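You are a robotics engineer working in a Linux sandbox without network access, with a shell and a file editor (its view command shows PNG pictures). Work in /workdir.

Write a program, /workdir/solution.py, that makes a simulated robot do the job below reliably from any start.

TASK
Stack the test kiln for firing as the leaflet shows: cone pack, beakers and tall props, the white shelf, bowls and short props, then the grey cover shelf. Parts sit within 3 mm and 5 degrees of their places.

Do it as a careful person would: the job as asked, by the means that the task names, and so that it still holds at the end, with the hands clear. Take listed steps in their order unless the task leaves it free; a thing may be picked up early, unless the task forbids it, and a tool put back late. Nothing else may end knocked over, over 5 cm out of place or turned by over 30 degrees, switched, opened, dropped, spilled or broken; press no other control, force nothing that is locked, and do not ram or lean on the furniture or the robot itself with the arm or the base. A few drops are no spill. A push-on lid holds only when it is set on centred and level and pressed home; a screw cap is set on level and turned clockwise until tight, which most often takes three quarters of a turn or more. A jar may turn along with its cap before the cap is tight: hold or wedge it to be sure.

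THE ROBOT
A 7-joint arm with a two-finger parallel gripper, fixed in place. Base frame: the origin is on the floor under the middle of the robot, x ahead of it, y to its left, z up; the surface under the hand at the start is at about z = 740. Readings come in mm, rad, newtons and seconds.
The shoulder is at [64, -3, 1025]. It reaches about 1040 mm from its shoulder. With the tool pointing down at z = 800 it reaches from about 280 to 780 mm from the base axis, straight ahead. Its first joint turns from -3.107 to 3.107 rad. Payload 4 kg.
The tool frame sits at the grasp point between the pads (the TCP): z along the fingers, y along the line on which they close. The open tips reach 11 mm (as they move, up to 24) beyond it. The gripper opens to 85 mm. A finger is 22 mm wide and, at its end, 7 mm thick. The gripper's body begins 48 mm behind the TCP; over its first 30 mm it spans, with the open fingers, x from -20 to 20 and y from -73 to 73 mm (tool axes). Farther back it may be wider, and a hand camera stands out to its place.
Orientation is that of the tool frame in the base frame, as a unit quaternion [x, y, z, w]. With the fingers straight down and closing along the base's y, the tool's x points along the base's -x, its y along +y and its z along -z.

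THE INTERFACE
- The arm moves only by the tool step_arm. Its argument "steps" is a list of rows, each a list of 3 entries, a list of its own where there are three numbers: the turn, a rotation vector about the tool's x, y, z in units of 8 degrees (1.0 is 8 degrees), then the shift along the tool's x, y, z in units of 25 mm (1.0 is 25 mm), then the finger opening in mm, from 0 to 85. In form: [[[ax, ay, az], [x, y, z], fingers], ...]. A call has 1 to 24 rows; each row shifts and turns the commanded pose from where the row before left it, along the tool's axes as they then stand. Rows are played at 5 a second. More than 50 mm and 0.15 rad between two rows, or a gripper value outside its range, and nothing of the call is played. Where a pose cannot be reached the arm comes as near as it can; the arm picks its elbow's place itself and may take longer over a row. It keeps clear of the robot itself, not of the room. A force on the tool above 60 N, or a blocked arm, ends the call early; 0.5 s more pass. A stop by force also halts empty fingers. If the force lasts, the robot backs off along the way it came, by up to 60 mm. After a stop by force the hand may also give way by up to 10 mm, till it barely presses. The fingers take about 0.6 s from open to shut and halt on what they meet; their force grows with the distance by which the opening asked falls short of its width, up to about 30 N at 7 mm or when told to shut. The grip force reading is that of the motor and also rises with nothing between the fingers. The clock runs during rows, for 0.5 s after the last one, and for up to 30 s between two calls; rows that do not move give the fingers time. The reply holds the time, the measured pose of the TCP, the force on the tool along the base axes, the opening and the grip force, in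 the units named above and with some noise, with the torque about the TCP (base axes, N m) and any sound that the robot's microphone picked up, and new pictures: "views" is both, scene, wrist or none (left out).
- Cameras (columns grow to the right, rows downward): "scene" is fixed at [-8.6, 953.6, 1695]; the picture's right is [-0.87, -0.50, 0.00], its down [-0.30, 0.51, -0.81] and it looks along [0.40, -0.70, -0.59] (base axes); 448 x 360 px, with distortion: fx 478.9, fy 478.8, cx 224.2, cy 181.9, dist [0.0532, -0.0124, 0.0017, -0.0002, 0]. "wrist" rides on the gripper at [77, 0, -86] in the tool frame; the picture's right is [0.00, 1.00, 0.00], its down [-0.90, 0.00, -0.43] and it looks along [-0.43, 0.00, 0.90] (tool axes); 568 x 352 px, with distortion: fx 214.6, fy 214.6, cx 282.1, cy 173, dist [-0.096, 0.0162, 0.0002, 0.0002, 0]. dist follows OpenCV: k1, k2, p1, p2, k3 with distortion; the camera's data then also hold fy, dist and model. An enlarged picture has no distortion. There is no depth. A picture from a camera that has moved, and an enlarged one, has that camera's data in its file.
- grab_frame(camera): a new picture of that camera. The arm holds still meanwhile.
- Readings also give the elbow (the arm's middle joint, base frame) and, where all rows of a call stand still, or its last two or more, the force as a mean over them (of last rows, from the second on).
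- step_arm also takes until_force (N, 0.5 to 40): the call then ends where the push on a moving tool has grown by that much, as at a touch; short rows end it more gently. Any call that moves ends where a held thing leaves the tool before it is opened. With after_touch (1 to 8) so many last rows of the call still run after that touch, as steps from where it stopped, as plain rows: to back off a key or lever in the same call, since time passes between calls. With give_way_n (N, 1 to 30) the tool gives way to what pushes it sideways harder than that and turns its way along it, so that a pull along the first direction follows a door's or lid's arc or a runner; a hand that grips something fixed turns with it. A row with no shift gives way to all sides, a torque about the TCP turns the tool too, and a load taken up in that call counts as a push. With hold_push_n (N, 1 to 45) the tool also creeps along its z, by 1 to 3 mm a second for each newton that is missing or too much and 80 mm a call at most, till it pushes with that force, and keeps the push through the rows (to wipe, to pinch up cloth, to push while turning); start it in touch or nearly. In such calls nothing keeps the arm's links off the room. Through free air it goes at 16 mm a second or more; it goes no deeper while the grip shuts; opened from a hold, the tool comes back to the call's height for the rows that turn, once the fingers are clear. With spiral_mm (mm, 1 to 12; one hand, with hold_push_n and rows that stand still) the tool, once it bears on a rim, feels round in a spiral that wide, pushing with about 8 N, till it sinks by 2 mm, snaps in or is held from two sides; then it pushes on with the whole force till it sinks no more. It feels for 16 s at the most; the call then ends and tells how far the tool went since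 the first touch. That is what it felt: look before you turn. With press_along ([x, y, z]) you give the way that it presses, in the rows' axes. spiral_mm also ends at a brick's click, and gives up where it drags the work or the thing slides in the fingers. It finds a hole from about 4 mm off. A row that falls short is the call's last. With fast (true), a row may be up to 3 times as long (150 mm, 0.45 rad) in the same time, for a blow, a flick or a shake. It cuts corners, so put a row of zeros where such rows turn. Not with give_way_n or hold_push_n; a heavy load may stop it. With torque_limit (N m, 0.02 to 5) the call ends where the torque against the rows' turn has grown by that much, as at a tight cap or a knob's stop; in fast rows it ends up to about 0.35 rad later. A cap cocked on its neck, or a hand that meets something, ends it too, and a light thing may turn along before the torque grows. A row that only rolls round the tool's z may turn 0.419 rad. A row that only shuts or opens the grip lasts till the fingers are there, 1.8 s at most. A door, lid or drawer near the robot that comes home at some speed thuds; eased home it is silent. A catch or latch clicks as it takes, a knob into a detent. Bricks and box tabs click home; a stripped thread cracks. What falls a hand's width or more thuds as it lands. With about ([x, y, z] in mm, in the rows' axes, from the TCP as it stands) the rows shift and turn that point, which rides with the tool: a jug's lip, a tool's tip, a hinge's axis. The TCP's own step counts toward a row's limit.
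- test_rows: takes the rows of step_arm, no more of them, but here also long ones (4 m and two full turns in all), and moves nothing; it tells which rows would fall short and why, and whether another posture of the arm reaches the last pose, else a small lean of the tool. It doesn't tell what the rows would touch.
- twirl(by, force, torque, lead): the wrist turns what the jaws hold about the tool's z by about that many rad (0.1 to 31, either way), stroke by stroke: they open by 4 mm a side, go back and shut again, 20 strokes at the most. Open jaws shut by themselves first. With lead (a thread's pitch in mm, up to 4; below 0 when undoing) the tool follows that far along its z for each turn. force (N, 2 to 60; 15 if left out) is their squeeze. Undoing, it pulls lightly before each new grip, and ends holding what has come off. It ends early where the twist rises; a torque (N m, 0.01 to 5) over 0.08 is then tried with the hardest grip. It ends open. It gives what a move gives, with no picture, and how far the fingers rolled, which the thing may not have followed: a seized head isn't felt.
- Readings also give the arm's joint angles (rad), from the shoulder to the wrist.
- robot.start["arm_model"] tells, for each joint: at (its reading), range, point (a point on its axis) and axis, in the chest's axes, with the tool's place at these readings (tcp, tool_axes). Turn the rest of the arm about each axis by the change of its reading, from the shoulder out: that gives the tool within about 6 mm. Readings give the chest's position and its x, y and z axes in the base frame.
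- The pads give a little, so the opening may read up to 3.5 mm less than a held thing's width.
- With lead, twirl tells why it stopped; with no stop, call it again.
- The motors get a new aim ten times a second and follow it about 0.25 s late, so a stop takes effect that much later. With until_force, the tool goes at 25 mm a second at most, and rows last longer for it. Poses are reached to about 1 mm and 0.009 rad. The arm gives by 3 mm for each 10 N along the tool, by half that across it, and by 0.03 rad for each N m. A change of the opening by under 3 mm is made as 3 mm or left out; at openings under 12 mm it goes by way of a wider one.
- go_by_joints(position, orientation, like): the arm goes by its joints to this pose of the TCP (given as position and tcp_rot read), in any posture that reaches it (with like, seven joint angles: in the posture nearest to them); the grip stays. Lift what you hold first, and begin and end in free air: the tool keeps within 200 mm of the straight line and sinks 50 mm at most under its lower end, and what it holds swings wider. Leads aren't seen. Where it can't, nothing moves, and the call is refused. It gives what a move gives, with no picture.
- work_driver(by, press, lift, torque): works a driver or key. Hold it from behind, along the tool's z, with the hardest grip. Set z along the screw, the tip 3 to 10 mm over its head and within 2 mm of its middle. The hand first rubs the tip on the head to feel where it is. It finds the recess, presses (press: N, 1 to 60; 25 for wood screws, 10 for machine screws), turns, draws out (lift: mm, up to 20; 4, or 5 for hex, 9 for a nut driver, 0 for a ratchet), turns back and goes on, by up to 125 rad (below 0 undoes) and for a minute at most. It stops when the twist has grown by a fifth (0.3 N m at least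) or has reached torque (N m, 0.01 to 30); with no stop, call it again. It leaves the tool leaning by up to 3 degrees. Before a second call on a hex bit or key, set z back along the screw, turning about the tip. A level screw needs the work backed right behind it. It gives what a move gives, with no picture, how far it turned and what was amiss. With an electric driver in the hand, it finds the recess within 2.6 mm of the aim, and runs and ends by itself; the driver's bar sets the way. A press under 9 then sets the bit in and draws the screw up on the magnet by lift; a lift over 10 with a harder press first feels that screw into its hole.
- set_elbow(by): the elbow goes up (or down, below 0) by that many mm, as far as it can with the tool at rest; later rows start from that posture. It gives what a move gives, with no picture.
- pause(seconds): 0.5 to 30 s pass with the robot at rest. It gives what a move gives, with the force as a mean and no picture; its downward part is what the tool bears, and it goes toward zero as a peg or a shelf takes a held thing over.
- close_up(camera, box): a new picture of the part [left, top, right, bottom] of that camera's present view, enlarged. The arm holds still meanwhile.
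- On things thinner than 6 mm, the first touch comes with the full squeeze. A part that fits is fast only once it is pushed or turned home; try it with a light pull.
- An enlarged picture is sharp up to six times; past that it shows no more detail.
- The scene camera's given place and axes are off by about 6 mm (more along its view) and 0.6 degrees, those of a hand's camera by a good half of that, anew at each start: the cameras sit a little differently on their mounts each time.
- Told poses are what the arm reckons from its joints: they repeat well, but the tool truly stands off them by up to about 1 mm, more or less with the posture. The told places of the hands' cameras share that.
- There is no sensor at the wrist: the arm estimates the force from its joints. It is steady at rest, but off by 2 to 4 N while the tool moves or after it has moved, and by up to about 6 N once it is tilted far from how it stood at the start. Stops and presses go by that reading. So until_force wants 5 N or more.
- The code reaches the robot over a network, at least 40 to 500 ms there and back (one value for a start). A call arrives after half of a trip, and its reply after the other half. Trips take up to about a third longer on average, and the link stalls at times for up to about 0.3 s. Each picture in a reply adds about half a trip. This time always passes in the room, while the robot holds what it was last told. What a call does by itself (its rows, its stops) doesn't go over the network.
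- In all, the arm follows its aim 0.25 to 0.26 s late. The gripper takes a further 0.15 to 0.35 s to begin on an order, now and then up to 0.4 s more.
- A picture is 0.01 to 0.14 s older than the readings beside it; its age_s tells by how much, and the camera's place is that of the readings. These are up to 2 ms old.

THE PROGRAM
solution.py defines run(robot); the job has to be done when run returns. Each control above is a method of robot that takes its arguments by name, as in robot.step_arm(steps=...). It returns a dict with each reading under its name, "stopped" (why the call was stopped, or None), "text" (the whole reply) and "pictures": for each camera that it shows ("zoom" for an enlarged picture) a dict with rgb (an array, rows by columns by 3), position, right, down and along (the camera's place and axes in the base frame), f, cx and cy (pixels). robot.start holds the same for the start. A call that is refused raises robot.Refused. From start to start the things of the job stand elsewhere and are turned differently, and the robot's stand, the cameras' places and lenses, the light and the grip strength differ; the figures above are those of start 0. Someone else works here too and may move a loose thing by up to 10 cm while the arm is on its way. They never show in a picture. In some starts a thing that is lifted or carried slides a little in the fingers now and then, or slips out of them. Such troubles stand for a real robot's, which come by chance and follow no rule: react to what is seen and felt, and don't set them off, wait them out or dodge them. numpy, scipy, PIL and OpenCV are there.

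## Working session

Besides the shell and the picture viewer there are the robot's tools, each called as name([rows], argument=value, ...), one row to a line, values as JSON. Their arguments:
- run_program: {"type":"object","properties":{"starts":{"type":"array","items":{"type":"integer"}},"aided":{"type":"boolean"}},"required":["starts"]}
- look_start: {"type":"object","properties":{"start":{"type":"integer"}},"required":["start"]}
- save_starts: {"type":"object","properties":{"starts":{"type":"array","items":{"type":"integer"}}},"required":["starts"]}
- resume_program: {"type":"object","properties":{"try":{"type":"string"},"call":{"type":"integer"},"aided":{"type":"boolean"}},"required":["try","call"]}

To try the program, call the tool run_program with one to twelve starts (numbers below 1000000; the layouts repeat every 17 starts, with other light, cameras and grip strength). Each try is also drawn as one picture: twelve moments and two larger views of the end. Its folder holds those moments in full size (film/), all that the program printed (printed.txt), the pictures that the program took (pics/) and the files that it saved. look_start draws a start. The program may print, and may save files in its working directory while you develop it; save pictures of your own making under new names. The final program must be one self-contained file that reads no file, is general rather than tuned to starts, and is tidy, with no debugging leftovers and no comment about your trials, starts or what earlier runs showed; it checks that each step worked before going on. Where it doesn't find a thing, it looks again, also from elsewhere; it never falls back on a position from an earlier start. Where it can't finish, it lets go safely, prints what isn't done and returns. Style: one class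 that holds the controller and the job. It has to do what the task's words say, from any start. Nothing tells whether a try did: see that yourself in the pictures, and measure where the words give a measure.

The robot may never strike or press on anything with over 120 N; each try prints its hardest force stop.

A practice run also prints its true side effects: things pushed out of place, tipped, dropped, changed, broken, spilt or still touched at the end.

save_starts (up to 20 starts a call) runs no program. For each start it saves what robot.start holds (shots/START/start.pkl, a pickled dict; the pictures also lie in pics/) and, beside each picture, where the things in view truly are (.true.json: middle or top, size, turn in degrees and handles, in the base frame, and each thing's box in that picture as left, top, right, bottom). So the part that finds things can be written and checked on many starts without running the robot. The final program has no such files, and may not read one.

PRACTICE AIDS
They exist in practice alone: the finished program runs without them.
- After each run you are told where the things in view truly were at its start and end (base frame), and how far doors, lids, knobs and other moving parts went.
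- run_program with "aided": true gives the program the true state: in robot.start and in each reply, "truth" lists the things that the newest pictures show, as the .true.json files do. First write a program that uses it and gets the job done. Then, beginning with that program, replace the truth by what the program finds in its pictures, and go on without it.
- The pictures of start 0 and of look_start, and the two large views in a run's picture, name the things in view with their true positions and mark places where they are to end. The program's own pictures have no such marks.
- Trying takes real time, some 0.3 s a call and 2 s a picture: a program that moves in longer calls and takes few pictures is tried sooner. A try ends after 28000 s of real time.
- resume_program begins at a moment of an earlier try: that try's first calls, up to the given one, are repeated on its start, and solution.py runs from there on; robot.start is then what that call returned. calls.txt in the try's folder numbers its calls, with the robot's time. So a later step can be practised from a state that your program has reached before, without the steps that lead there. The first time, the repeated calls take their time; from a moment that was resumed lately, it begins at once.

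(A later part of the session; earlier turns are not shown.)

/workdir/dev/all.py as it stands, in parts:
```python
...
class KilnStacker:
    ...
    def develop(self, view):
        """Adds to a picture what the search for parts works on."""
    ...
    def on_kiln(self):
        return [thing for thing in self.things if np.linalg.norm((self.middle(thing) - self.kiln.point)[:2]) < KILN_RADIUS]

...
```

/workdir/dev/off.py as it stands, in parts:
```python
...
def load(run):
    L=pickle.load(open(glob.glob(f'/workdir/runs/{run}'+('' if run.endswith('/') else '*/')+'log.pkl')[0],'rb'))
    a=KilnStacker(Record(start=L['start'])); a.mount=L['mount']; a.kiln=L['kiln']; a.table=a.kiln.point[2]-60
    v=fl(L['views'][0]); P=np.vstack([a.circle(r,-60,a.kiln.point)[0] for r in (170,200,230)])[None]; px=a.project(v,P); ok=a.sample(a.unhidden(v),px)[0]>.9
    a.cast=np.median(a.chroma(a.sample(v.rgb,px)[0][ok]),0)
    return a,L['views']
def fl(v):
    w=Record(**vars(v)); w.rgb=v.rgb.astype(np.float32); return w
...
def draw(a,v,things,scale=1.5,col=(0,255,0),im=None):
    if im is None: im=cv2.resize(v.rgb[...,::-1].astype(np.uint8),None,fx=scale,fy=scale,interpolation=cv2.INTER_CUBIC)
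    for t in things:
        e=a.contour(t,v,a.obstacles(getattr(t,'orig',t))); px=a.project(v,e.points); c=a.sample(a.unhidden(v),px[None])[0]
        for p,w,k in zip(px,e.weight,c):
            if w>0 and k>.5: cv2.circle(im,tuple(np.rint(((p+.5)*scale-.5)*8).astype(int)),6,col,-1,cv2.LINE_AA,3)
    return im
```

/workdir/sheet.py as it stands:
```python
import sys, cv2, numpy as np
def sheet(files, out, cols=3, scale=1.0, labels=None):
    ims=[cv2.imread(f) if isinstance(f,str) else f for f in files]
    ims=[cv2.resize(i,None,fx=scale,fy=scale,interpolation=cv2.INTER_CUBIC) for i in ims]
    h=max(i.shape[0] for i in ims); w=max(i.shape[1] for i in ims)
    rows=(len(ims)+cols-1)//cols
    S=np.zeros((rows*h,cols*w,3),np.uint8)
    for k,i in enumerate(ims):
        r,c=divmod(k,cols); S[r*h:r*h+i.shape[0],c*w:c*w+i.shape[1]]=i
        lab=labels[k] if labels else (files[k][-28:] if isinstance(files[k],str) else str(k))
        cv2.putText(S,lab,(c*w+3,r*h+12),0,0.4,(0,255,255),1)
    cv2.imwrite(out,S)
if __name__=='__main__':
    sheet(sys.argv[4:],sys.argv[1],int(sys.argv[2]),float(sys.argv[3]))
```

run_program(starts=[13,7,16,21,22,23,25,26,27,28,29,31], aided=true)

```text
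start 13: the program ran to its end; ended at 477 s after 285 calls; force stops 0; side effects: none; picture: runs/015_start13/film.png
truly, at the start (base frame, mm): tall kiln prop middle [606.0, 286.0, 777.0], turned 69.0 degrees; tall kiln prop middle [433.0, 261.0, 777.0], turned 168.0 degrees; tall kiln prop middle [604.0, 493.0, 777.0], turned -27.0 degrees; short kiln prop middle [428.0, -190.0, 765.0], turned -99.0 degrees; short kiln prop middle [790.0, 123.0, 765.0], turned 58.0 degrees; short kiln prop middle [531.0, -80.0, 765.0], turned -151.0 degrees; white kiln shelf middle [760.0, 398.0, 774.0], turned -86.0 degrees; grey cover shelf middle [741.0, -108.0, 771.0], turned -95.0 degrees; blue beaker middle [505.0, 345.0, 769.0], turned -92.0 degrees; small pink bowl middle [474.0, -65.0, 756.0], turned 0.0 degrees; green beaker middle [451.0, 61.0, 769.0], turned 97.0 degrees; small pink bowl middle [565.0, -387.0, 756.0], turned 118.0 degrees; yellow beaker middle [586.0, 347.0, 769.0], turned -168.0 degrees; small pink bowl middle [588.0, -234.0, 756.0], turned -162.0 degrees; cone pack middle [685.0, -281.0, 763.0], turned 68.0 degrees
truly, at the end (base frame, mm): tall kiln prop middle [716.0, 121.0, 837.0], turned -1.0 degrees; tall kiln prop middle [602.0, 187.0, 837.0], turned 169.0 degrees; tall kiln prop middle [603.0, 54.0, 837.0], turned -80.0 degrees; short kiln prop middle [603.0, 187.0, 908.0], turned -50.0 degrees; short kiln prop middle [602.0, 55.0, 908.0], turned 68.0 degrees; short kiln prop middle [717.0, 120.0, 908.0], turned -133.0 degrees; white kiln shelf middle [641.0, 121.0, 878.0], turned -90.0 degrees; grey cover shelf middle [641.0, 120.0, 934.0], turned -90.0 degrees; blue beaker middle [577.0, 120.0, 829.0], turned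 -123.0 degrees; small pink bowl middle [676.0, 180.0, 899.0], turned 8.0 degrees; green beaker middle [673.0, 65.0, 829.0], turned 77.0 degrees; small pink bowl middle [675.0, 61.0, 899.0], turned 167.0 degrees; yellow beaker middle [673.0, 176.0, 829.0], turned 142.0 degrees; small pink bowl middle [573.0, 121.0, 899.0], turned -124.0 degrees; cone pack middle [640.0, 120.0, 823.0], turned -90.0 degrees
The kiln is stacked.

start 7: the program ran to its end; ended at 628 s after 380 calls; force stops 0; side effects: none; picture: runs/015_start7/film.png
truly, at the start (base frame, mm): tall kiln prop middle [624.0, -8.0, 777.0], turned 59.0 degrees; tall kiln prop middle [578.0, 49.0, 777.0], turned 129.0 degrees; tall kiln prop middle [809.0, -202.0, 777.0], turned 174.0 degrees; short kiln prop middle [506.0, -471.0, 765.0], turned -117.0 degrees; short kiln prop middle [674.0, -625.0, 765.0], turned -36.0 degrees; short kiln prop middle [504.0, -579.0, 765.0], turned -23.0 degrees; white kiln shelf middle [765.0, 85.0, 774.0], turned -90.0 degrees; grey cover shelf middle [734.0, -456.0, 771.0], turned -98.0 degrees; blue beaker middle [450.0, 48.0, 769.0], turned -28.0 degrees; small pink bowl middle [436.0, -175.0, 756.0], turned 166.0 degrees; green beaker middle [522.0, -24.0, 769.0], turned -169.0 degrees; small pink bowl middle [525.0, -345.0, 756.0], turned -7.0 degrees; yellow beaker middle [426.0, 163.0, 769.0], turned 12.0 degrees; small pink bowl middle [440.0, -449.0, 756.0], turned -114.0 degrees; cone pack middle [601.0, -322.0, 763.0], turned 179.0 degrees; shelf rest middle [765.0, 85.0, 755.0], turned -90.0 degrees
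truly, at the end (base frame, mm): tall kiln prop middle [602.0, -114.0, 837.0], turned 98.0 degrees; tall kiln prop middle [602.0, -245.0, 837.0], turned -126.0 degrees; short kiln prop middle [603.0, -246.0, 908.0], turned -6.0 degrees; short kiln prop middle [602.0, -114.0, 908.0], turned 18.0 degrees; white kiln shelf middle [641.0, -180.0, 878.0], turned -90.0 degrees; grey cover shelf middle [641.0, -181.0, 934.0], turned -90.0 degrees; blue beaker middle [576.0, -180.0, 829.0], turned -57.0 degrees; small pink bowl middle [572.0, -180.0, 899.0], turned 175.0 degrees; green beaker middle [672.0, -235.0, 829.0], turned 171.0 degrees; small pink bowl middle [675.0, -121.0, 899.0], turned 62.0 degrees; yellow beaker middle [672.0, -124.0, 829.0], turned 2.0 degrees; small pink bowl middle [675.0, -240.0, 899.0], turned -95.0 degrees; cone pack middle [640.0, -180.0, 823.0], turned -90.0 degrees
solution.py:973: UserWarning: Gimbal lock detected. Setting third angle to zero since it is not possible to uniquely determine all angles.
  poses = self.on(place, np.array([grip.pose for grip in grips]))
The kiln is stacked.

start 16: the program ran to its end; ended at 651 s after 306 calls; force stops 0; side effects: none; picture: runs/015_start16/film.png
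truly, at the start (base frame, mm): tall kiln prop middle [578.0, -98.0, 777.0], turned -26.0 degrees; tall kiln prop middle [797.0, 106.0, 777.0], turned 52.0 degrees; tall kiln prop middle [534.0, 567.0, 777.0], turned -148.0 degrees; short kiln prop middle [656.0, -275.0, 765.0], turned 75.0 degrees; short kiln prop middle [414.0, 44.0, 765.0], turned 151.0 degrees; short kiln prop middle [577.0, -249.0, 765.0], turned -84.0 degrees; white kiln shelf middle [706.0, 449.0, 774.0], turned -56.0 degrees; grey cover shelf middle [743.0, -117.0, 771.0], turned -92.0 degrees; blue beaker middle [508.0, 445.0, 769.0], turned -50.0 degrees; small pink bowl middle [360.0, -38.0, 756.0], turned -2.0 degrees; green beaker middle [414.0, 228.0, 769.0], turned 2.0 degrees; small pink bowl middle [490.0, -97.0, 756.0], turned 139.0 degrees; yellow beaker middle [428.0, 345.0, 769.0], turned -107.0 degrees; small pink bowl middle [472.0, -202.0, 756.0], turned -107.0 degrees; cone pack middle [684.0, -378.0, 763.0], turned 71.0 degrees; shelf rest middle [743.0, -117.0, 755.0], turned -92.0 degrees
truly, at the end (base frame, mm): tall kiln prop middle [602.0, 187.0, 837.0], turned 14.0 degrees; tall kiln prop middle [717.0, 120.0, 837.0], turned 48.0 degrees; tall kiln prop middle [602.0, 54.0, 837.0], turned 152.0 degrees; short kiln prop middle [603.0, 54.0, 908.0], turned 106.0 degrees; short kiln prop middle [716.0, 121.0, 908.0], turned 153.0 degrees; short kiln prop middle [603.0, 187.0, 908.0], turned -28.0 degrees; white kiln shelf middle [640.0, 120.0, 878.0], turned -90.0 degrees; grey cover shelf middle [641.0, 121.0, 934.0], turned -90.0 degrees; blue beaker middle [577.0, 120.0, 829.0], turned -80.0 degrees; small pink bowl middle [573.0, 121.0, 899.0], turned 20.0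 degrees; green beaker middle [672.0, 64.0, 829.0], turned -39.0 degrees; small pink bowl middle [675.0, 180.0, 899.0], turned 146.0 degrees; yellow beaker middle [673.0, 176.0, 829.0], turned -126.0 degrees; small pink bowl middle [675.0, 61.0, 899.0], turned -66.0 degrees
The kiln is stacked.

start 21: the program ran to its end; ended at 1406 s after 880 calls; force stops 0; side effects: none; picture: runs/015_start21/film.png
truly, at the start (base frame, mm): tall kiln prop middle [474.0, -114.0, 777.0], turned -95.0 degrees; tall kiln prop middle [495.0, 306.0, 777.0], turned 53.0 degrees; tall kiln prop middle [671.0, 354.0, 777.0], turned -92.0 degrees; short kiln prop middle [690.0, -474.0, 765.0], turned 4.0 degrees; short kiln prop middle [523.0, -351.0, 765.0], turned -111.0 degrees; short kiln prop middle [386.0, -213.0, 765.0], turned -142.0 degrees; white kiln shelf middle [711.0, 161.0, 774.0], turned -91.0 degrees; grey cover shelf middle [736.0, -312.0, 771.0], turned -90.0 degrees; blue beaker middle [455.0, 157.0, 769.0], turned -89.0 degrees; small pink bowl middle [530.0, 132.0, 756.0], turned -1.0 degrees; green beaker middle [544.0, 215.0, 769.0], turned 123.0 degrees; small pink bowl middle [595.0, -375.0, 756.0], turned 49.0 degrees; yellow beaker middle [436.0, -33.0, 769.0], turned 163.0 degrees; small pink bowl middle [637.0, -564.0, 756.0], turned 125.0 degrees; cone pack middle [550.0, -294.0, 763.0], turned -22.0 degrees; shelf rest middle [711.0, 161.0, 755.0], turned -91.0 degrees
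truly, at the end (base frame, mm): tall kiln prop middle [603.0, -14.0, 837.0], turned 12.0 degrees; tall kiln prop middle [603.0, -146.0, 837.0], turned -142.0 degrees; short kiln prop middle [543.0, 130.0, 765.0], turned 64.0 degrees; short kiln prop middle [423.0, -169.0, 765.0], turned -109.0 degrees; short kiln prop middle [447.0, 105.0, 765.0], turned -75.0 degrees; white kiln shelf middle [641.0, -80.0, 878.0], turned -91.0 degrees; grey cover shelf middle [736.0, -312.0, 771.0], turned -90.0 degrees; blue beaker middle [577.0, -80.0, 829.0], turned -119.0 degrees; small pink bowl middle [677.0, -21.0, 899.0], turned -37.0 degrees; green beaker middle [673.0, -135.0, 829.0], turned 72.0 degrees; small pink bowl middle [494.0, 251.0, 756.0], turned 138.0 degrees; yellow beaker middle [673.0, -24.0, 829.0], turned -176.0 degrees; small pink bowl middle [572.0, -80.0, 899.0], turned 149.0 degrees; cone pack middle [641.0, -81.0, 823.0], turned -90.0 degrees
Not finished: too many tries. Not in place: bowl, short prop, short prop, short prop, grey shelf.

start 22: the program ran to its end; ended at 657 s after 383 calls; force stops 0; side effects: none; picture: runs/015_start22/film.png
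truly, at the start (base frame, mm): tall kiln prop middle [550.0, -136.0, 777.0], turned 180.0 degrees; tall kiln prop middle [679.0, 110.0, 777.0], turned 173.0 degrees; tall kiln prop middle [537.0, 102.0, 777.0], turned -40.0 degrees; short kiln prop middle [574.0, -522.0, 765.0], turned 104.0 degrees; short kiln prop middle [836.0, -341.0, 765.0], turned -22.0 degrees; short kiln prop middle [532.0, -679.0, 765.0], turned -142.0 degrees; white kiln shelf middle [765.0, -15.0, 774.0], turned -90.0 degrees; grey cover shelf middle [765.0, -545.0, 771.0], turned -90.0 degrees; blue beaker middle [418.0, -28.0, 769.0], turned 106.0 degrees; small pink bowl middle [520.0, -460.0, 756.0], turned -4.0 degrees; green beaker middle [623.0, 19.0, 769.0], turned -126.0 degrees; small pink bowl middle [477.0, -204.0, 756.0], turned 34.0 degrees; yellow beaker middle [541.0, -57.0, 769.0], turned -85.0 degrees; small pink bowl middle [349.0, -337.0, 756.0], turned 101.0 degrees; cone pack middle [353.0, -477.0, 763.0], turned 109.0 degrees
truly, at the end (base frame, mm): tall kiln prop middle [602.0, -345.0, 837.0], turned -80.0 degrees; short kiln prop middle [603.0, -346.0, 908.0], turned -49.0 degrees; white kiln shelf middle [641.0, -280.0, 878.0], turned -90.0 degrees; grey cover shelf middle [641.0, -280.0, 934.0], turned -90.0 degrees; blue beaker middle [576.0, -280.0, 829.0], turned 77.0 degrees; small pink bowl middle [573.0, -280.0, 899.0], turned 6.0 degrees; green beaker middle [673.0, -335.0, 829.0], turned -152.0 degrees; small pink bowl middle [675.0, -220.0, 899.0], turned 3.0 degrees; yellow beaker middle [673.0, -224.0, 829.0], turned 6.0 degrees; small pink bowl middle [676.0, -338.0, 899.0], turned 117.0 degrees; cone pack middle [641.0, -280.0, 823.0],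 turned -90.0 degrees
The kiln is stacked.

start 23: the program ran to its end; ended at 565 s after 321 calls; force stops 0; side effects: none; picture: runs/015_start23/film.png
truly, at the start (base frame, mm): tall kiln prop middle [824.0, 202.0, 777.0], turned -91.0 degrees; tall kiln prop middle [843.0, 135.0, 777.0], turned 107.0 degrees; tall kiln prop middle [640.0, 295.0, 777.0], turned -86.0 degrees; short kiln prop middle [455.0, -77.0, 765.0], turned -113.0 degrees; short kiln prop middle [669.0, -349.0, 765.0], turned -164.0 degrees; short kiln prop middle [507.0, -83.0, 765.0], turned 145.0 degrees; white kiln shelf middle [765.0, 335.0, 774.0], turned -90.0 degrees; grey cover shelf middle [722.0, -175.0, 771.0], turned -106.0 degrees; blue beaker middle [593.0, 376.0, 769.0], turned -175.0 degrees; small pink bowl middle [346.0, 15.0, 756.0], turned -20.0 degrees; green beaker middle [464.0, 99.0, 769.0], turned 87.0 degrees; small pink bowl middle [523.0, -391.0, 756.0], turned 49.0 degrees; yellow beaker middle [450.0, 253.0, 769.0], turned 8.0 degrees; small pink bowl middle [476.0, -152.0, 756.0], turned -4.0 degrees; cone pack middle [567.0, -231.0, 763.0], turned 29.0 degrees; shelf rest middle [722.0, -175.0, 755.0], turned -106.0 degrees
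truly, at the end (base frame, mm): tall kiln prop middle [716.0, 70.0, 837.0], turned 87.0 degrees; tall kiln prop middle [603.0, 136.0, 837.0], turned -86.0 degrees; short kiln prop middle [603.0, 137.0, 908.0], turned -96.0 degrees; short kiln prop middle [604.0, 5.0, 908.0], turned -144.0 degrees; short kiln prop middle [717.0, 70.0, 908.0], turned 163.0 degrees; white kiln shelf middle [641.0, 70.0, 878.0], turned -90.0 degrees; grey cover shelf middle [722.0, -175.0, 771.0], turned -106.0 degrees; blue beaker middle [577.0, 70.0, 829.0], turned 165.0 degrees; small pink bowl middle [573.0, 70.0, 899.0], turned -21.0 degrees; green beaker middle [672.0, 15.0, 829.0], turned 67.0 degrees; small pink bowl middle [675.0, 10.0, 899.0], turned 99.0 degrees; yellow beaker middle [672.0, 126.0, 829.0], turned -1.0 degrees; small pink bowl middle [676.0, 129.0, 899.0], turned 56.0 degrees; cone pack middle [641.0, 71.0, 823.0], turned -91.0 degrees
Not finished: not found: green beaker. Not in place: blue beaker, green beaker, grey shelf.

start 25: the program ran to its end; ended at 1841 s after 1179 calls; force stops 0; side effects: none; picture: runs/015_start25/film.png
truly, at the start (base frame, mm): tall kiln prop middle [597.0, 220.0, 777.0], turned -171.0 degrees; tall kiln prop middle [476.0, -204.0, 777.0], turned -96.0 degrees; tall kiln prop middle [481.0, 102.0, 777.0], turned -7.0 degrees; short kiln prop middle [456.0, -47.0, 765.0], turned -165.0 degrees; short kiln prop middle [358.0, -337.0, 765.0], turned 170.0 degrees; short kiln prop middle [620.0, -389.0, 765.0], turned 123.0 degrees; white kiln shelf middle [740.0, 63.0, 774.0], turned -68.0 degrees; grey cover shelf middle [761.0, -425.0, 771.0], turned -92.0 degrees; blue beaker middle [402.0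, 23.0, 769.0], turned 108.0 degrees; small pink bowl middle [561.0, -422.0, 756.0], turned 89.0 degrees; green beaker middle [478.0, 31.0, 769.0], turned 2.0 degrees; small pink bowl middle [640.0, -653.0, 756.0], turned 169.0 degrees; yellow beaker middle [499.0, 221.0, 769.0], turned 8.0 degrees; small pink bowl middle [545.0, -563.0, 756.0], turned -147.0 degrees; cone pack middle [474.0, -314.0, 763.0], turned -19.0 degrees
truly, at the end (base frame, mm): tall kiln prop middle [603.0, -246.0, 837.0], turned 138.0 degrees; tall kiln prop middle [603.0, -114.0, 837.0], turned -38.0 degrees; short kiln prop middle [604.0, -246.0, 908.0], turned -174.0 degrees; short kiln prop middle [603.0, -115.0, 908.0], turned -153.0 degrees; short kiln prop middle [717.0, -179.0, 908.0], turned 144.0 degrees; white kiln shelf middle [641.0, -180.0, 878.0], turned -90.0 degrees; grey cover shelf middle [739.0, 63.0, 771.0], turned -90.0 degrees; blue beaker middle [576.0, -180.0, 829.0], turned 88.0 degrees; small pink bowl middle [676.0, -239.0, 899.0], turned 78.0 degrees; green beaker middle [673.0, -235.0, 829.0], turned -58.0 degrees; small pink bowl middle [572.0, -180.0, 899.0], turned 168.0 degrees; yellow beaker middle [672.0, -124.0, 829.0], turned -12.0 degrees; small pink bowl middle [675.0, -120.0, 899.0], turned -96.0 degrees; cone pack middle [641.0, -179.0, 823.0], turned -90.0 degrees
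Not finished: too many tries. Not in place: grey shelf.

start 26: the program ran to its end; ended at 1441 s after 905 calls; force stops 0; side effects: none; picture: runs/015_start26/film.png
truly, at the start (base frame, mm): tall kiln prop middle [705.0, 453.0, 777.0], turned 163.0 degrees; tall kiln prop middle [508.0, 357.0, 777.0], turned 43.0 degrees; tall kiln prop middle [458.0, 305.0, 777.0], turned -167.0 degrees; short kiln prop middle [478.0, 14.0, 765.0], turned 54.0 degrees; short kiln prop middle [555.0, -335.0, 765.0], turned 134.0 degrees; short kiln prop middle [443.0, -358.0, 765.0], turned -57.0 degrees; white kiln shelf middle [710.0, 254.0, 774.0], turned -108.0 degrees; grey cover shelf middle [760.0, -253.0, 771.0], turned -95.0 degrees; blue beaker middle [439.0, -82.0, 769.0], turned -65.0 degrees; small pink bowl middle [396.0, -187.0, 756.0], turned 137.0 degrees; green beaker middle [540.0, 261.0, 769.0], turned 93.0 degrees; small pink bowl middle [649.0, -452.0, 756.0], turned 173.0 degrees; yellow beaker middle [450.0, 209.0, 769.0], turned 134.0 degrees; small pink bowl middle [558.0, -168.0, 756.0], turned 127.0 degrees; cone pack middle [619.0, -285.0, 763.0], turned 70.0 degrees
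truly, at the end (base frame, mm): tall kiln prop middle [602.0, -46.0, 837.0], turned 108.0 degrees; tall kiln prop middle [602.0, 86.0, 837.0], turned 23.0 degrees; short kiln prop middle [438.0, -137.0, 765.0], turned 27.0 degrees; short kiln prop middle [561.0, 233.0, 765.0], turned -176.0 degrees; short kiln prop middle [579.0, -188.0, 765.0], turned -20.0 degrees; white kiln shelf middle [641.0, 20.0, 878.0], turned -90.0 degrees; grey cover shelf middle [760.0, -253.0, 771.0], turned -95.0 degrees; blue beaker middle [577.0, 21.0, 829.0], turned -55.0 degrees; small pink bowl middle [425.0, 171.0, 756.0], turned 164.0 degrees; green beaker middle [673.0, -36.0, 829.0], turned 112.0 degrees; small pink bowl middle [407.0, 290.0, 756.0], turned -101.0 degrees; yellow beaker middle [673.0, 76.0, 829.0], turned 114.0 degrees; small pink bowl middle [513.0, -316.0, 756.0], turned 70.0 degrees; cone pack middle [640.0, 20.0, 823.0], turned -90.0 degrees
Not finished: too many tries. Not in place: bowl, bowl, bowl, short prop, short prop, short prop, grey shelf.

start 27: the program ran to its end; ended at 1229 s after 668 calls; force stops 0; side effects: none; picture: runs/015_start27/film.png
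truly, at the start (base frame, mm): tall kiln prop middle [589.0, 155.0, 777.0], turned 160.0 degrees; tall kiln prop middle [792.0, -214.0, 777.0], turned 33.0 degrees; tall kiln prop middle [587.0, -96.0, 777.0], turned -35.0 degrees; short kiln prop middle [497.0, -129.0, 765.0], turned -18.0 degrees; short kiln prop middle [664.0, -678.0, 765.0], turned 83.0 degrees; short kiln prop middle [348.0, -649.0, 765.0], turned 64.0 degrees; white kiln shelf middle [746.0, 42.0, 774.0], turned -97.0 degrees; grey cover shelf middle [712.0, -513.0, 771.0], turned -71.0 degrees; blue beaker middle [560.0, 12.0, 769.0], turned -109.0 degrees; small pink bowl middle [422.0, -360.0, 756.0], turned -101.0 degrees; green beaker middle [420.0, -64.0, 769.0], turned -59.0 degrees; small pink bowl middle [532.0, -490.0, 756.0], turned 2.0 degrees; yellow beaker middle [478.0, 74.0, 769.0], turned -66.0 degrees; small pink bowl middle [501.0, -412.0, 756.0], turned 97.0 degrees; cone pack middle [492.0, -562.0, 763.0], turned 67.0 degrees; shelf rest middle [746.0, 42.0, 755.0], turned -97.0 degrees
truly, at the end (base frame, mm): tall kiln prop middle [603.0, -214.0, 837.0], turned -46.0 degrees; short kiln prop middle [603.0, -214.0, 908.0], turned 127.0 degrees; white kiln shelf middle [641.0, -280.0, 878.0], turned -90.0 degrees; grey cover shelf middle [642.0, -280.0, 934.0], turned -90.0 degrees; blue beaker middle [576.0, -280.0, 829.0], turned -137.0 degrees; small pink bowl middle [676.0, -220.0, 899.0], turned -91.0 degrees; small pink bowl middle [573.0, -281.0, 899.0], turned 20.0 degrees; yellow beaker middle [673.0, -224.0, 829.0], turned -144.0 degrees; small pink bowl middle [676.0, -340.0, 899.0], turned 55.0 degrees; cone pack middle [640.0, -279.0, 823.0], turned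 -89.0 degrees
Not finished: not found: green beaker. Not in place: green beaker.

start 28: the program ran to its end; ended at 1671 s after 948 calls; force stops 0; side effects: none; picture: runs/015_start28/film.png
truly, at the start (base frame, mm): tall kiln prop middle [560.0, 121.0, 777.0], turned -151.0 degrees; tall kiln prop middle [405.0, 96.0, 777.0], turned -132.0 degrees; tall kiln prop middle [816.0, -91.0, 777.0], turned -46.0 degrees; short kiln prop middle [458.0, -115.0, 765.0], turned 145.0 degrees; short kiln prop middle [604.0, -417.0, 765.0], turned -55.0 degrees; short kiln prop middle [512.0, -340.0, 765.0], turned 128.0 degrees; white kiln shelf middle [744.0, 139.0, 774.0], turned -104.0 degrees; grey cover shelf middle [741.0, -429.0, 771.0], turned -96.0 degrees; blue beaker middle [570.0, 45.0, 769.0], turned -128.0 degrees; small pink bowl middle [463.0, -475.0, 756.0], turned 95.0 degrees; green beaker middle [432.0, -50.0, 769.0], turned -139.0 degrees; small pink bowl middle [455.0, -639.0, 756.0], turned -28.0 degrees; yellow beaker middle [495.0, 274.0, 769.0], turned -103.0 degrees; small pink bowl middle [622.0, -589.0, 756.0], turned 165.0 degrees; cone pack middle [398.0, -275.0, 763.0], turned -119.0 degrees
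truly, at the end (base frame, mm): tall kiln prop middle [602.0, -114.0, 837.0], turned 179.0 degrees; tall kiln prop middle [602.0, -245.0, 837.0], turned 178.0 degrees; short kiln prop middle [607.0, 47.0, 765.0], turned 136.0 degrees; short kiln prop middle [518.0, -386.0, 765.0], turned -77.0 degrees; short kiln prop middle [508.0, 38.0, 765.0], turned 135.0 degrees; white kiln shelf middle [641.0, -180.0, 878.0], turned -90.0 degrees; grey cover shelf middle [741.0, -429.0, 771.0], turned -96.0 degrees; blue beaker middle [576.0, -180.0, 829.0], turned -119.0 degrees; small pink bowl middle [573.0, -180.0, 899.0], turned 124.0 degrees; green beaker middle [672.0, -236.0, 829.0], turned -150.0 degrees; small pink bowl middle [675.0, -120.0, 899.0], turned 26.0 degrees; yellow beaker middle [673.0, -124.0, 829.0], turned -123.0 degrees; small pink bowl middle [478.0, -499.0, 756.0], turned 166.0 degrees; cone pack middle [641.0, -179.0, 823.0], turned -90.0 degrees
Not finished: too many tries. Not in place: bowl, short prop, short prop, short prop, grey shelf.

start 29: the program ran to its end; ended at 485 s after 304 calls; force stops 0; side effects: none; picture: runs/015_start29/film.png
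truly, at the start (base frame, mm): tall kiln prop middle [459.0, -88.0, 777.0], turned 136.0 degrees; tall kiln prop middle [513.0, 156.0, 777.0], turned 95.0 degrees; tall kiln prop middle [519.0, 329.0, 777.0], turned 83.0 degrees; short kiln prop middle [793.0, 33.0, 765.0], turned 10.0 degrees; short kiln prop middle [619.0, -272.0, 765.0], turned -27.0 degrees; short kiln prop middle [527.0, -226.0, 765.0], turned -30.0 degrees; white kiln shelf middle [757.0, 315.0, 774.0], turned -89.0 degrees; grey cover shelf middle [765.0, -245.0, 771.0], turned -90.0 degrees; blue beaker middle [394.0, -85.0, 769.0], turned -134.0 degrees; small pink bowl middle [619.0, -450.0, 756.0], turned -82.0 degrees; green beaker middle [437.0, 156.0, 769.0], turned 5.0 degrees; small pink bowl middle [580.0, -155.0, 756.0], turned -143.0 degrees; yellow beaker middle [471.0, 43.0, 769.0], turned -40.0 degrees; small pink bowl middle [405.0, -293.0, 756.0], turned 170.0 degrees; cone pack middle [595.0, -322.0, 763.0], turned -173.0 degrees
truly, at the end (base frame, mm): tall kiln prop middle [602.0, -45.0, 837.0], turned 33.0 degrees; short kiln prop middle [603.0, -45.0, 908.0], turned -1.0 degrees; short kiln prop middle [602.0, 86.0, 908.0], turned 4.0 degrees; white kiln shelf middle [641.0, 21.0, 878.0], turned -90.0 degrees; grey cover shelf middle [640.0, 21.0, 934.0], turned -89.0 degrees; blue beaker middle [576.0, 20.0, 829.0], turned -124.0 degrees; small pink bowl middle [675.0, -39.0, 899.0], turned -42.0 degrees; green beaker middle [672.0, -35.0, 829.0], turned -25.0 degrees; small pink bowl middle [676.0, 81.0, 899.0], turned -64.0 degrees; yellow beaker middle [672.0, 76.0, 829.0], turned -40.0 degrees; small pink bowl middle [572.0, 20.0, 899.0], turned -149.0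 degrees; cone pack middle [640.0, 21.0, 823.0], turned -90.0 degrees
The kiln is stacked.

start 31: the program ran to its end; ended at 1588 s after 957 calls; force stops 0; side effects: none; picture: runs/015_start31/film.png
truly, at the start (base frame, mm): tall kiln prop middle [477.0, 244.0, 777.0], turned 32.0 degrees; tall kiln prop middle [571.0, 396.0, 777.0], turned 122.0 degrees; tall kiln prop middle [758.0, 144.0, 777.0], turned -99.0 degrees; short kiln prop middle [461.0, -100.0, 765.0], turned -2.0 degrees; short kiln prop middle [810.0, -43.0, 765.0], turned 85.0 degrees; short kiln prop middle [577.0, -302.0, 765.0], turned -34.0 degrees; white kiln shelf middle [764.0, 299.0, 774.0], turned -91.0 degrees; grey cover shelf middle [765.0, -245.0, 771.0], turned -90.0 degrees; blue beaker middle [548.0, 258.0, 769.0], turned 25.0 degrees; small pink bowl middle [504.0, -180.0, 756.0], turned 107.0 degrees; green beaker middle [513.0, 448.0, 769.0], turned 86.0 degrees; small pink bowl middle [335.0, -206.0, 756.0], turned -89.0 degrees; yellow beaker middle [471.0, 161.0, 769.0], turned 157.0 degrees; small pink bowl middle [469.0, -399.0, 756.0], turned 145.0 degrees; cone pack middle [634.0, -360.0, 763.0], turned -62.0 degrees
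truly, at the end (base frame, mm): tall kiln prop middle [603.0, 87.0, 837.0], turned 20.0 degrees; tall kiln prop middle [603.0, -46.0, 837.0], turned 66.0 degrees; tall kiln prop middle [717.0, 21.0, 837.0], turned -119.0 degrees; short kiln prop middle [437.0, -138.0, 765.0], turned -20.0 degrees; short kiln prop middle [560.0, 232.0, 765.0], turned 92.0 degrees; short kiln prop middle [578.0, -190.0, 765.0], turned -20.0 degrees; white kiln shelf middle [764.0, 299.0, 774.0], turned -60.0 degrees; grey cover shelf middle [765.0, -245.0, 771.0], turned -90.0 degrees; blue beaker middle [576.0, 20.0, 829.0], turned -2.0 degrees; small pink bowl middle [581.0, -301.0, 756.0], turned 84.0 degrees; green beaker middle [671.0, -35.0, 829.0], turned 66.0 degrees; small pink bowl middle [451.0, 225.0, 756.0], turned -37.0 degrees; yellow beaker middle [673.0, 77.0, 829.0], turned 127.0 degrees; small pink bowl middle [431.0, -260.0, 756.0], turned 139.0 degrees; cone pack middle [640.0, 20.0, 823.0], turned -91.0 degrees
Not finished: too many tries. Not in place: green beaker, white shelf, bowl, bowl, bowl, short prop, short prop, short prop, grey shelf.
```

```bash
cd /workdir; for s in 21 23 25 26 27 28 31 7 22 16; do echo == $s; grep -h "check_stack" runs/015_start$s/log.txt | awk '{for(i=1;i<=NF;i++) if($i=="like"){split($(i+1),a,"/"); if(a[1]<0.62) print}}' | cut -c1-150 | head -4; done; grep -h neighbour runs/015_*/log.txt | wc -l;  grep neighbour runs/015_*/log.txt | awk '{for(i=1;i<=NF;i++) if($i=="like"){split($(i+1),a,"/"); if(a[1]<0.45) print}}' | cut -c1-170 | head -20
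```

```text
== 21
  485 update check_stack green beaker like 0.46/0.3 moved [-2.2 -4.3  0. ] turned [0. 0. 0.] | fit-true [-2.1 -4.8 -0.8] tilt 0 yaw 73.0
  705 update check_stack green beaker like 0.51/0.3 moved [-2.3 -4.2  0. ] turned [0. 0. 0.] | fit-true [-2.3 -4.6 -0.8] tilt 0 yaw 73.0
== 23
  290 update check_stack blue beaker like 0.58/0.2 moved [0.4 0.1 0. ] turned [0. 0. 0.] | fit-true [ 1.9  0.8 -0.1] tilt 0 yaw 165.0
== 25
  272 update check_stack bowl like 0.54/0.5 moved [-0.1  0.   0. ] turned [0. 0. 0.] | fit-true [ 0.3  0.3 -0.3] tilt 0 yaw 98.0
  377 update check_stack bowl like 0.55/0.5 moved [-0.2 -0.   0. ] turned [0. 0. 0.] | fit-true [ 0.4  0.3 -0.3] tilt 0 yaw 98.0
  413 update check_stack bowl like 0.58/0.5 moved [-0.1 -0.3  0. ] turned [0. 0. 0.] | fit-true [ 0.4  0.8 -0.3] tilt 0 yaw 98.0
  686 update check_stack bowl like 0.56/0.5 moved [-0.3  0.3  0. ] turned [0. 0. 0.] | fit-true [ 0.4  1.  -0.3] tilt 0 yaw -97.0
== 26
  261 update check_stack green beaker like 0.49/0.3 moved [-1.5 -2.9  0. ] turned [0. 0. 0.] | fit-true [-2.8 -3.5  0.2] tilt 0 yaw 53.0
  549 update check_stack green beaker like 0.47/0.3 moved [-0.6 -2.8  0. ] turned [0. 0. 0.] | fit-true [-2.5 -3.   0.2] tilt 0 yaw 112.0
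  772 update check_stack green beaker like 0.40/0.3 moved [-1.  -2.8  0. ] turned [0. 0. 0.] | fit-true [-2.8 -3.1  0.2] tilt 0 yaw 112.0
== 27
  308 update check_stack blue beaker like 0.58/0.3 moved [0.1 0.5 0. ] turned [0. 0. 0.] | fit-true [0.4 2.1 0.6] tilt 0 yaw -138.0
  637 update check_stack bowl like 0.44/0.5 moved [0.2 0.1 0. ] turned [0. 0. 0.] | fit-true [0.4 1.3 0.6] tilt 0 yaw -91.0
== 28
  297 update check_stack blue beaker like 0.58/0.3 moved [0.5 0.4 0. ] turned [0. 0. 0.] | fit-true [1.4 0.8 0.2] tilt 0 yaw -118.0
  544 update check_stack blue beaker like 0.55/0.3 moved [0.6 0.1 0. ] turned [0. 0. 0.] | fit-true [2.2 0.6 0.2] tilt 0 yaw -119.0
  778 update check_stack blue beaker like 0.55/0.3 moved [0.6 0.2 0. ] turned [0. 0. 0.] | fit-true [2.1 0.8 0.2] tilt 0 yaw -119.0
== 31
  246 update check_stack green beaker like 0.44/0.2 moved [-0.2  0.7  0. ] turned [0. 0. 0.] | fit-true [-0.8  1.  -1.7] tilt 0 yaw 66.0
  540 update check_stack green beaker like 0.44/0.3 moved [-0.6 -0.1  0. ] turned [0. 0. 0.] | fit-true [-1.2  1.1 -1.7] tilt 0 yaw 66.0
  792 update check_stack green beaker like 0.38/0.2 moved [-0.6 -0.1  0. ] turned [0. 0. 0.] | fit-true [-1.1  1.1 -1.7] tilt 0 yaw 66.0
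== 7
== 22
== 16
8
runs/015_start22/log.txt:  129 neighbour yellow beaker [ 672.1 -223.5  800.3] like 0.24/1.00 | fit-true [-29.9   9.5   0.3] tilt 0 yaw -41.0
```

```bash
cd /workdir; cat > dev/d7.py <<'E'
exec(open('/workdir/dev/off.py').read())
ims=[];lab=[]
for run,k in (('015_start21/',1),('015_start23/',1),('015_start27/',2)):
    a,V=load(run); C=[v for v in V if v.tag=='check_stack'][3*k:3*k+3]
    for v in C:
        a.things=[Record(kind=t.kind,point=t.point,turn=t.turn,place=None) for t in v.things]; w=a.develop(fl(v))
        ims.append(draw(a,w,[t for t in a.on_kiln() if t.point[2]<820],scale=1.1)); lab.append(f'{run} {v.n}')
sheet(ims,'/workdir/v/a.png',3,1.0,lab)
E
python3 dev/d7.py
```

```text
(no output)
```

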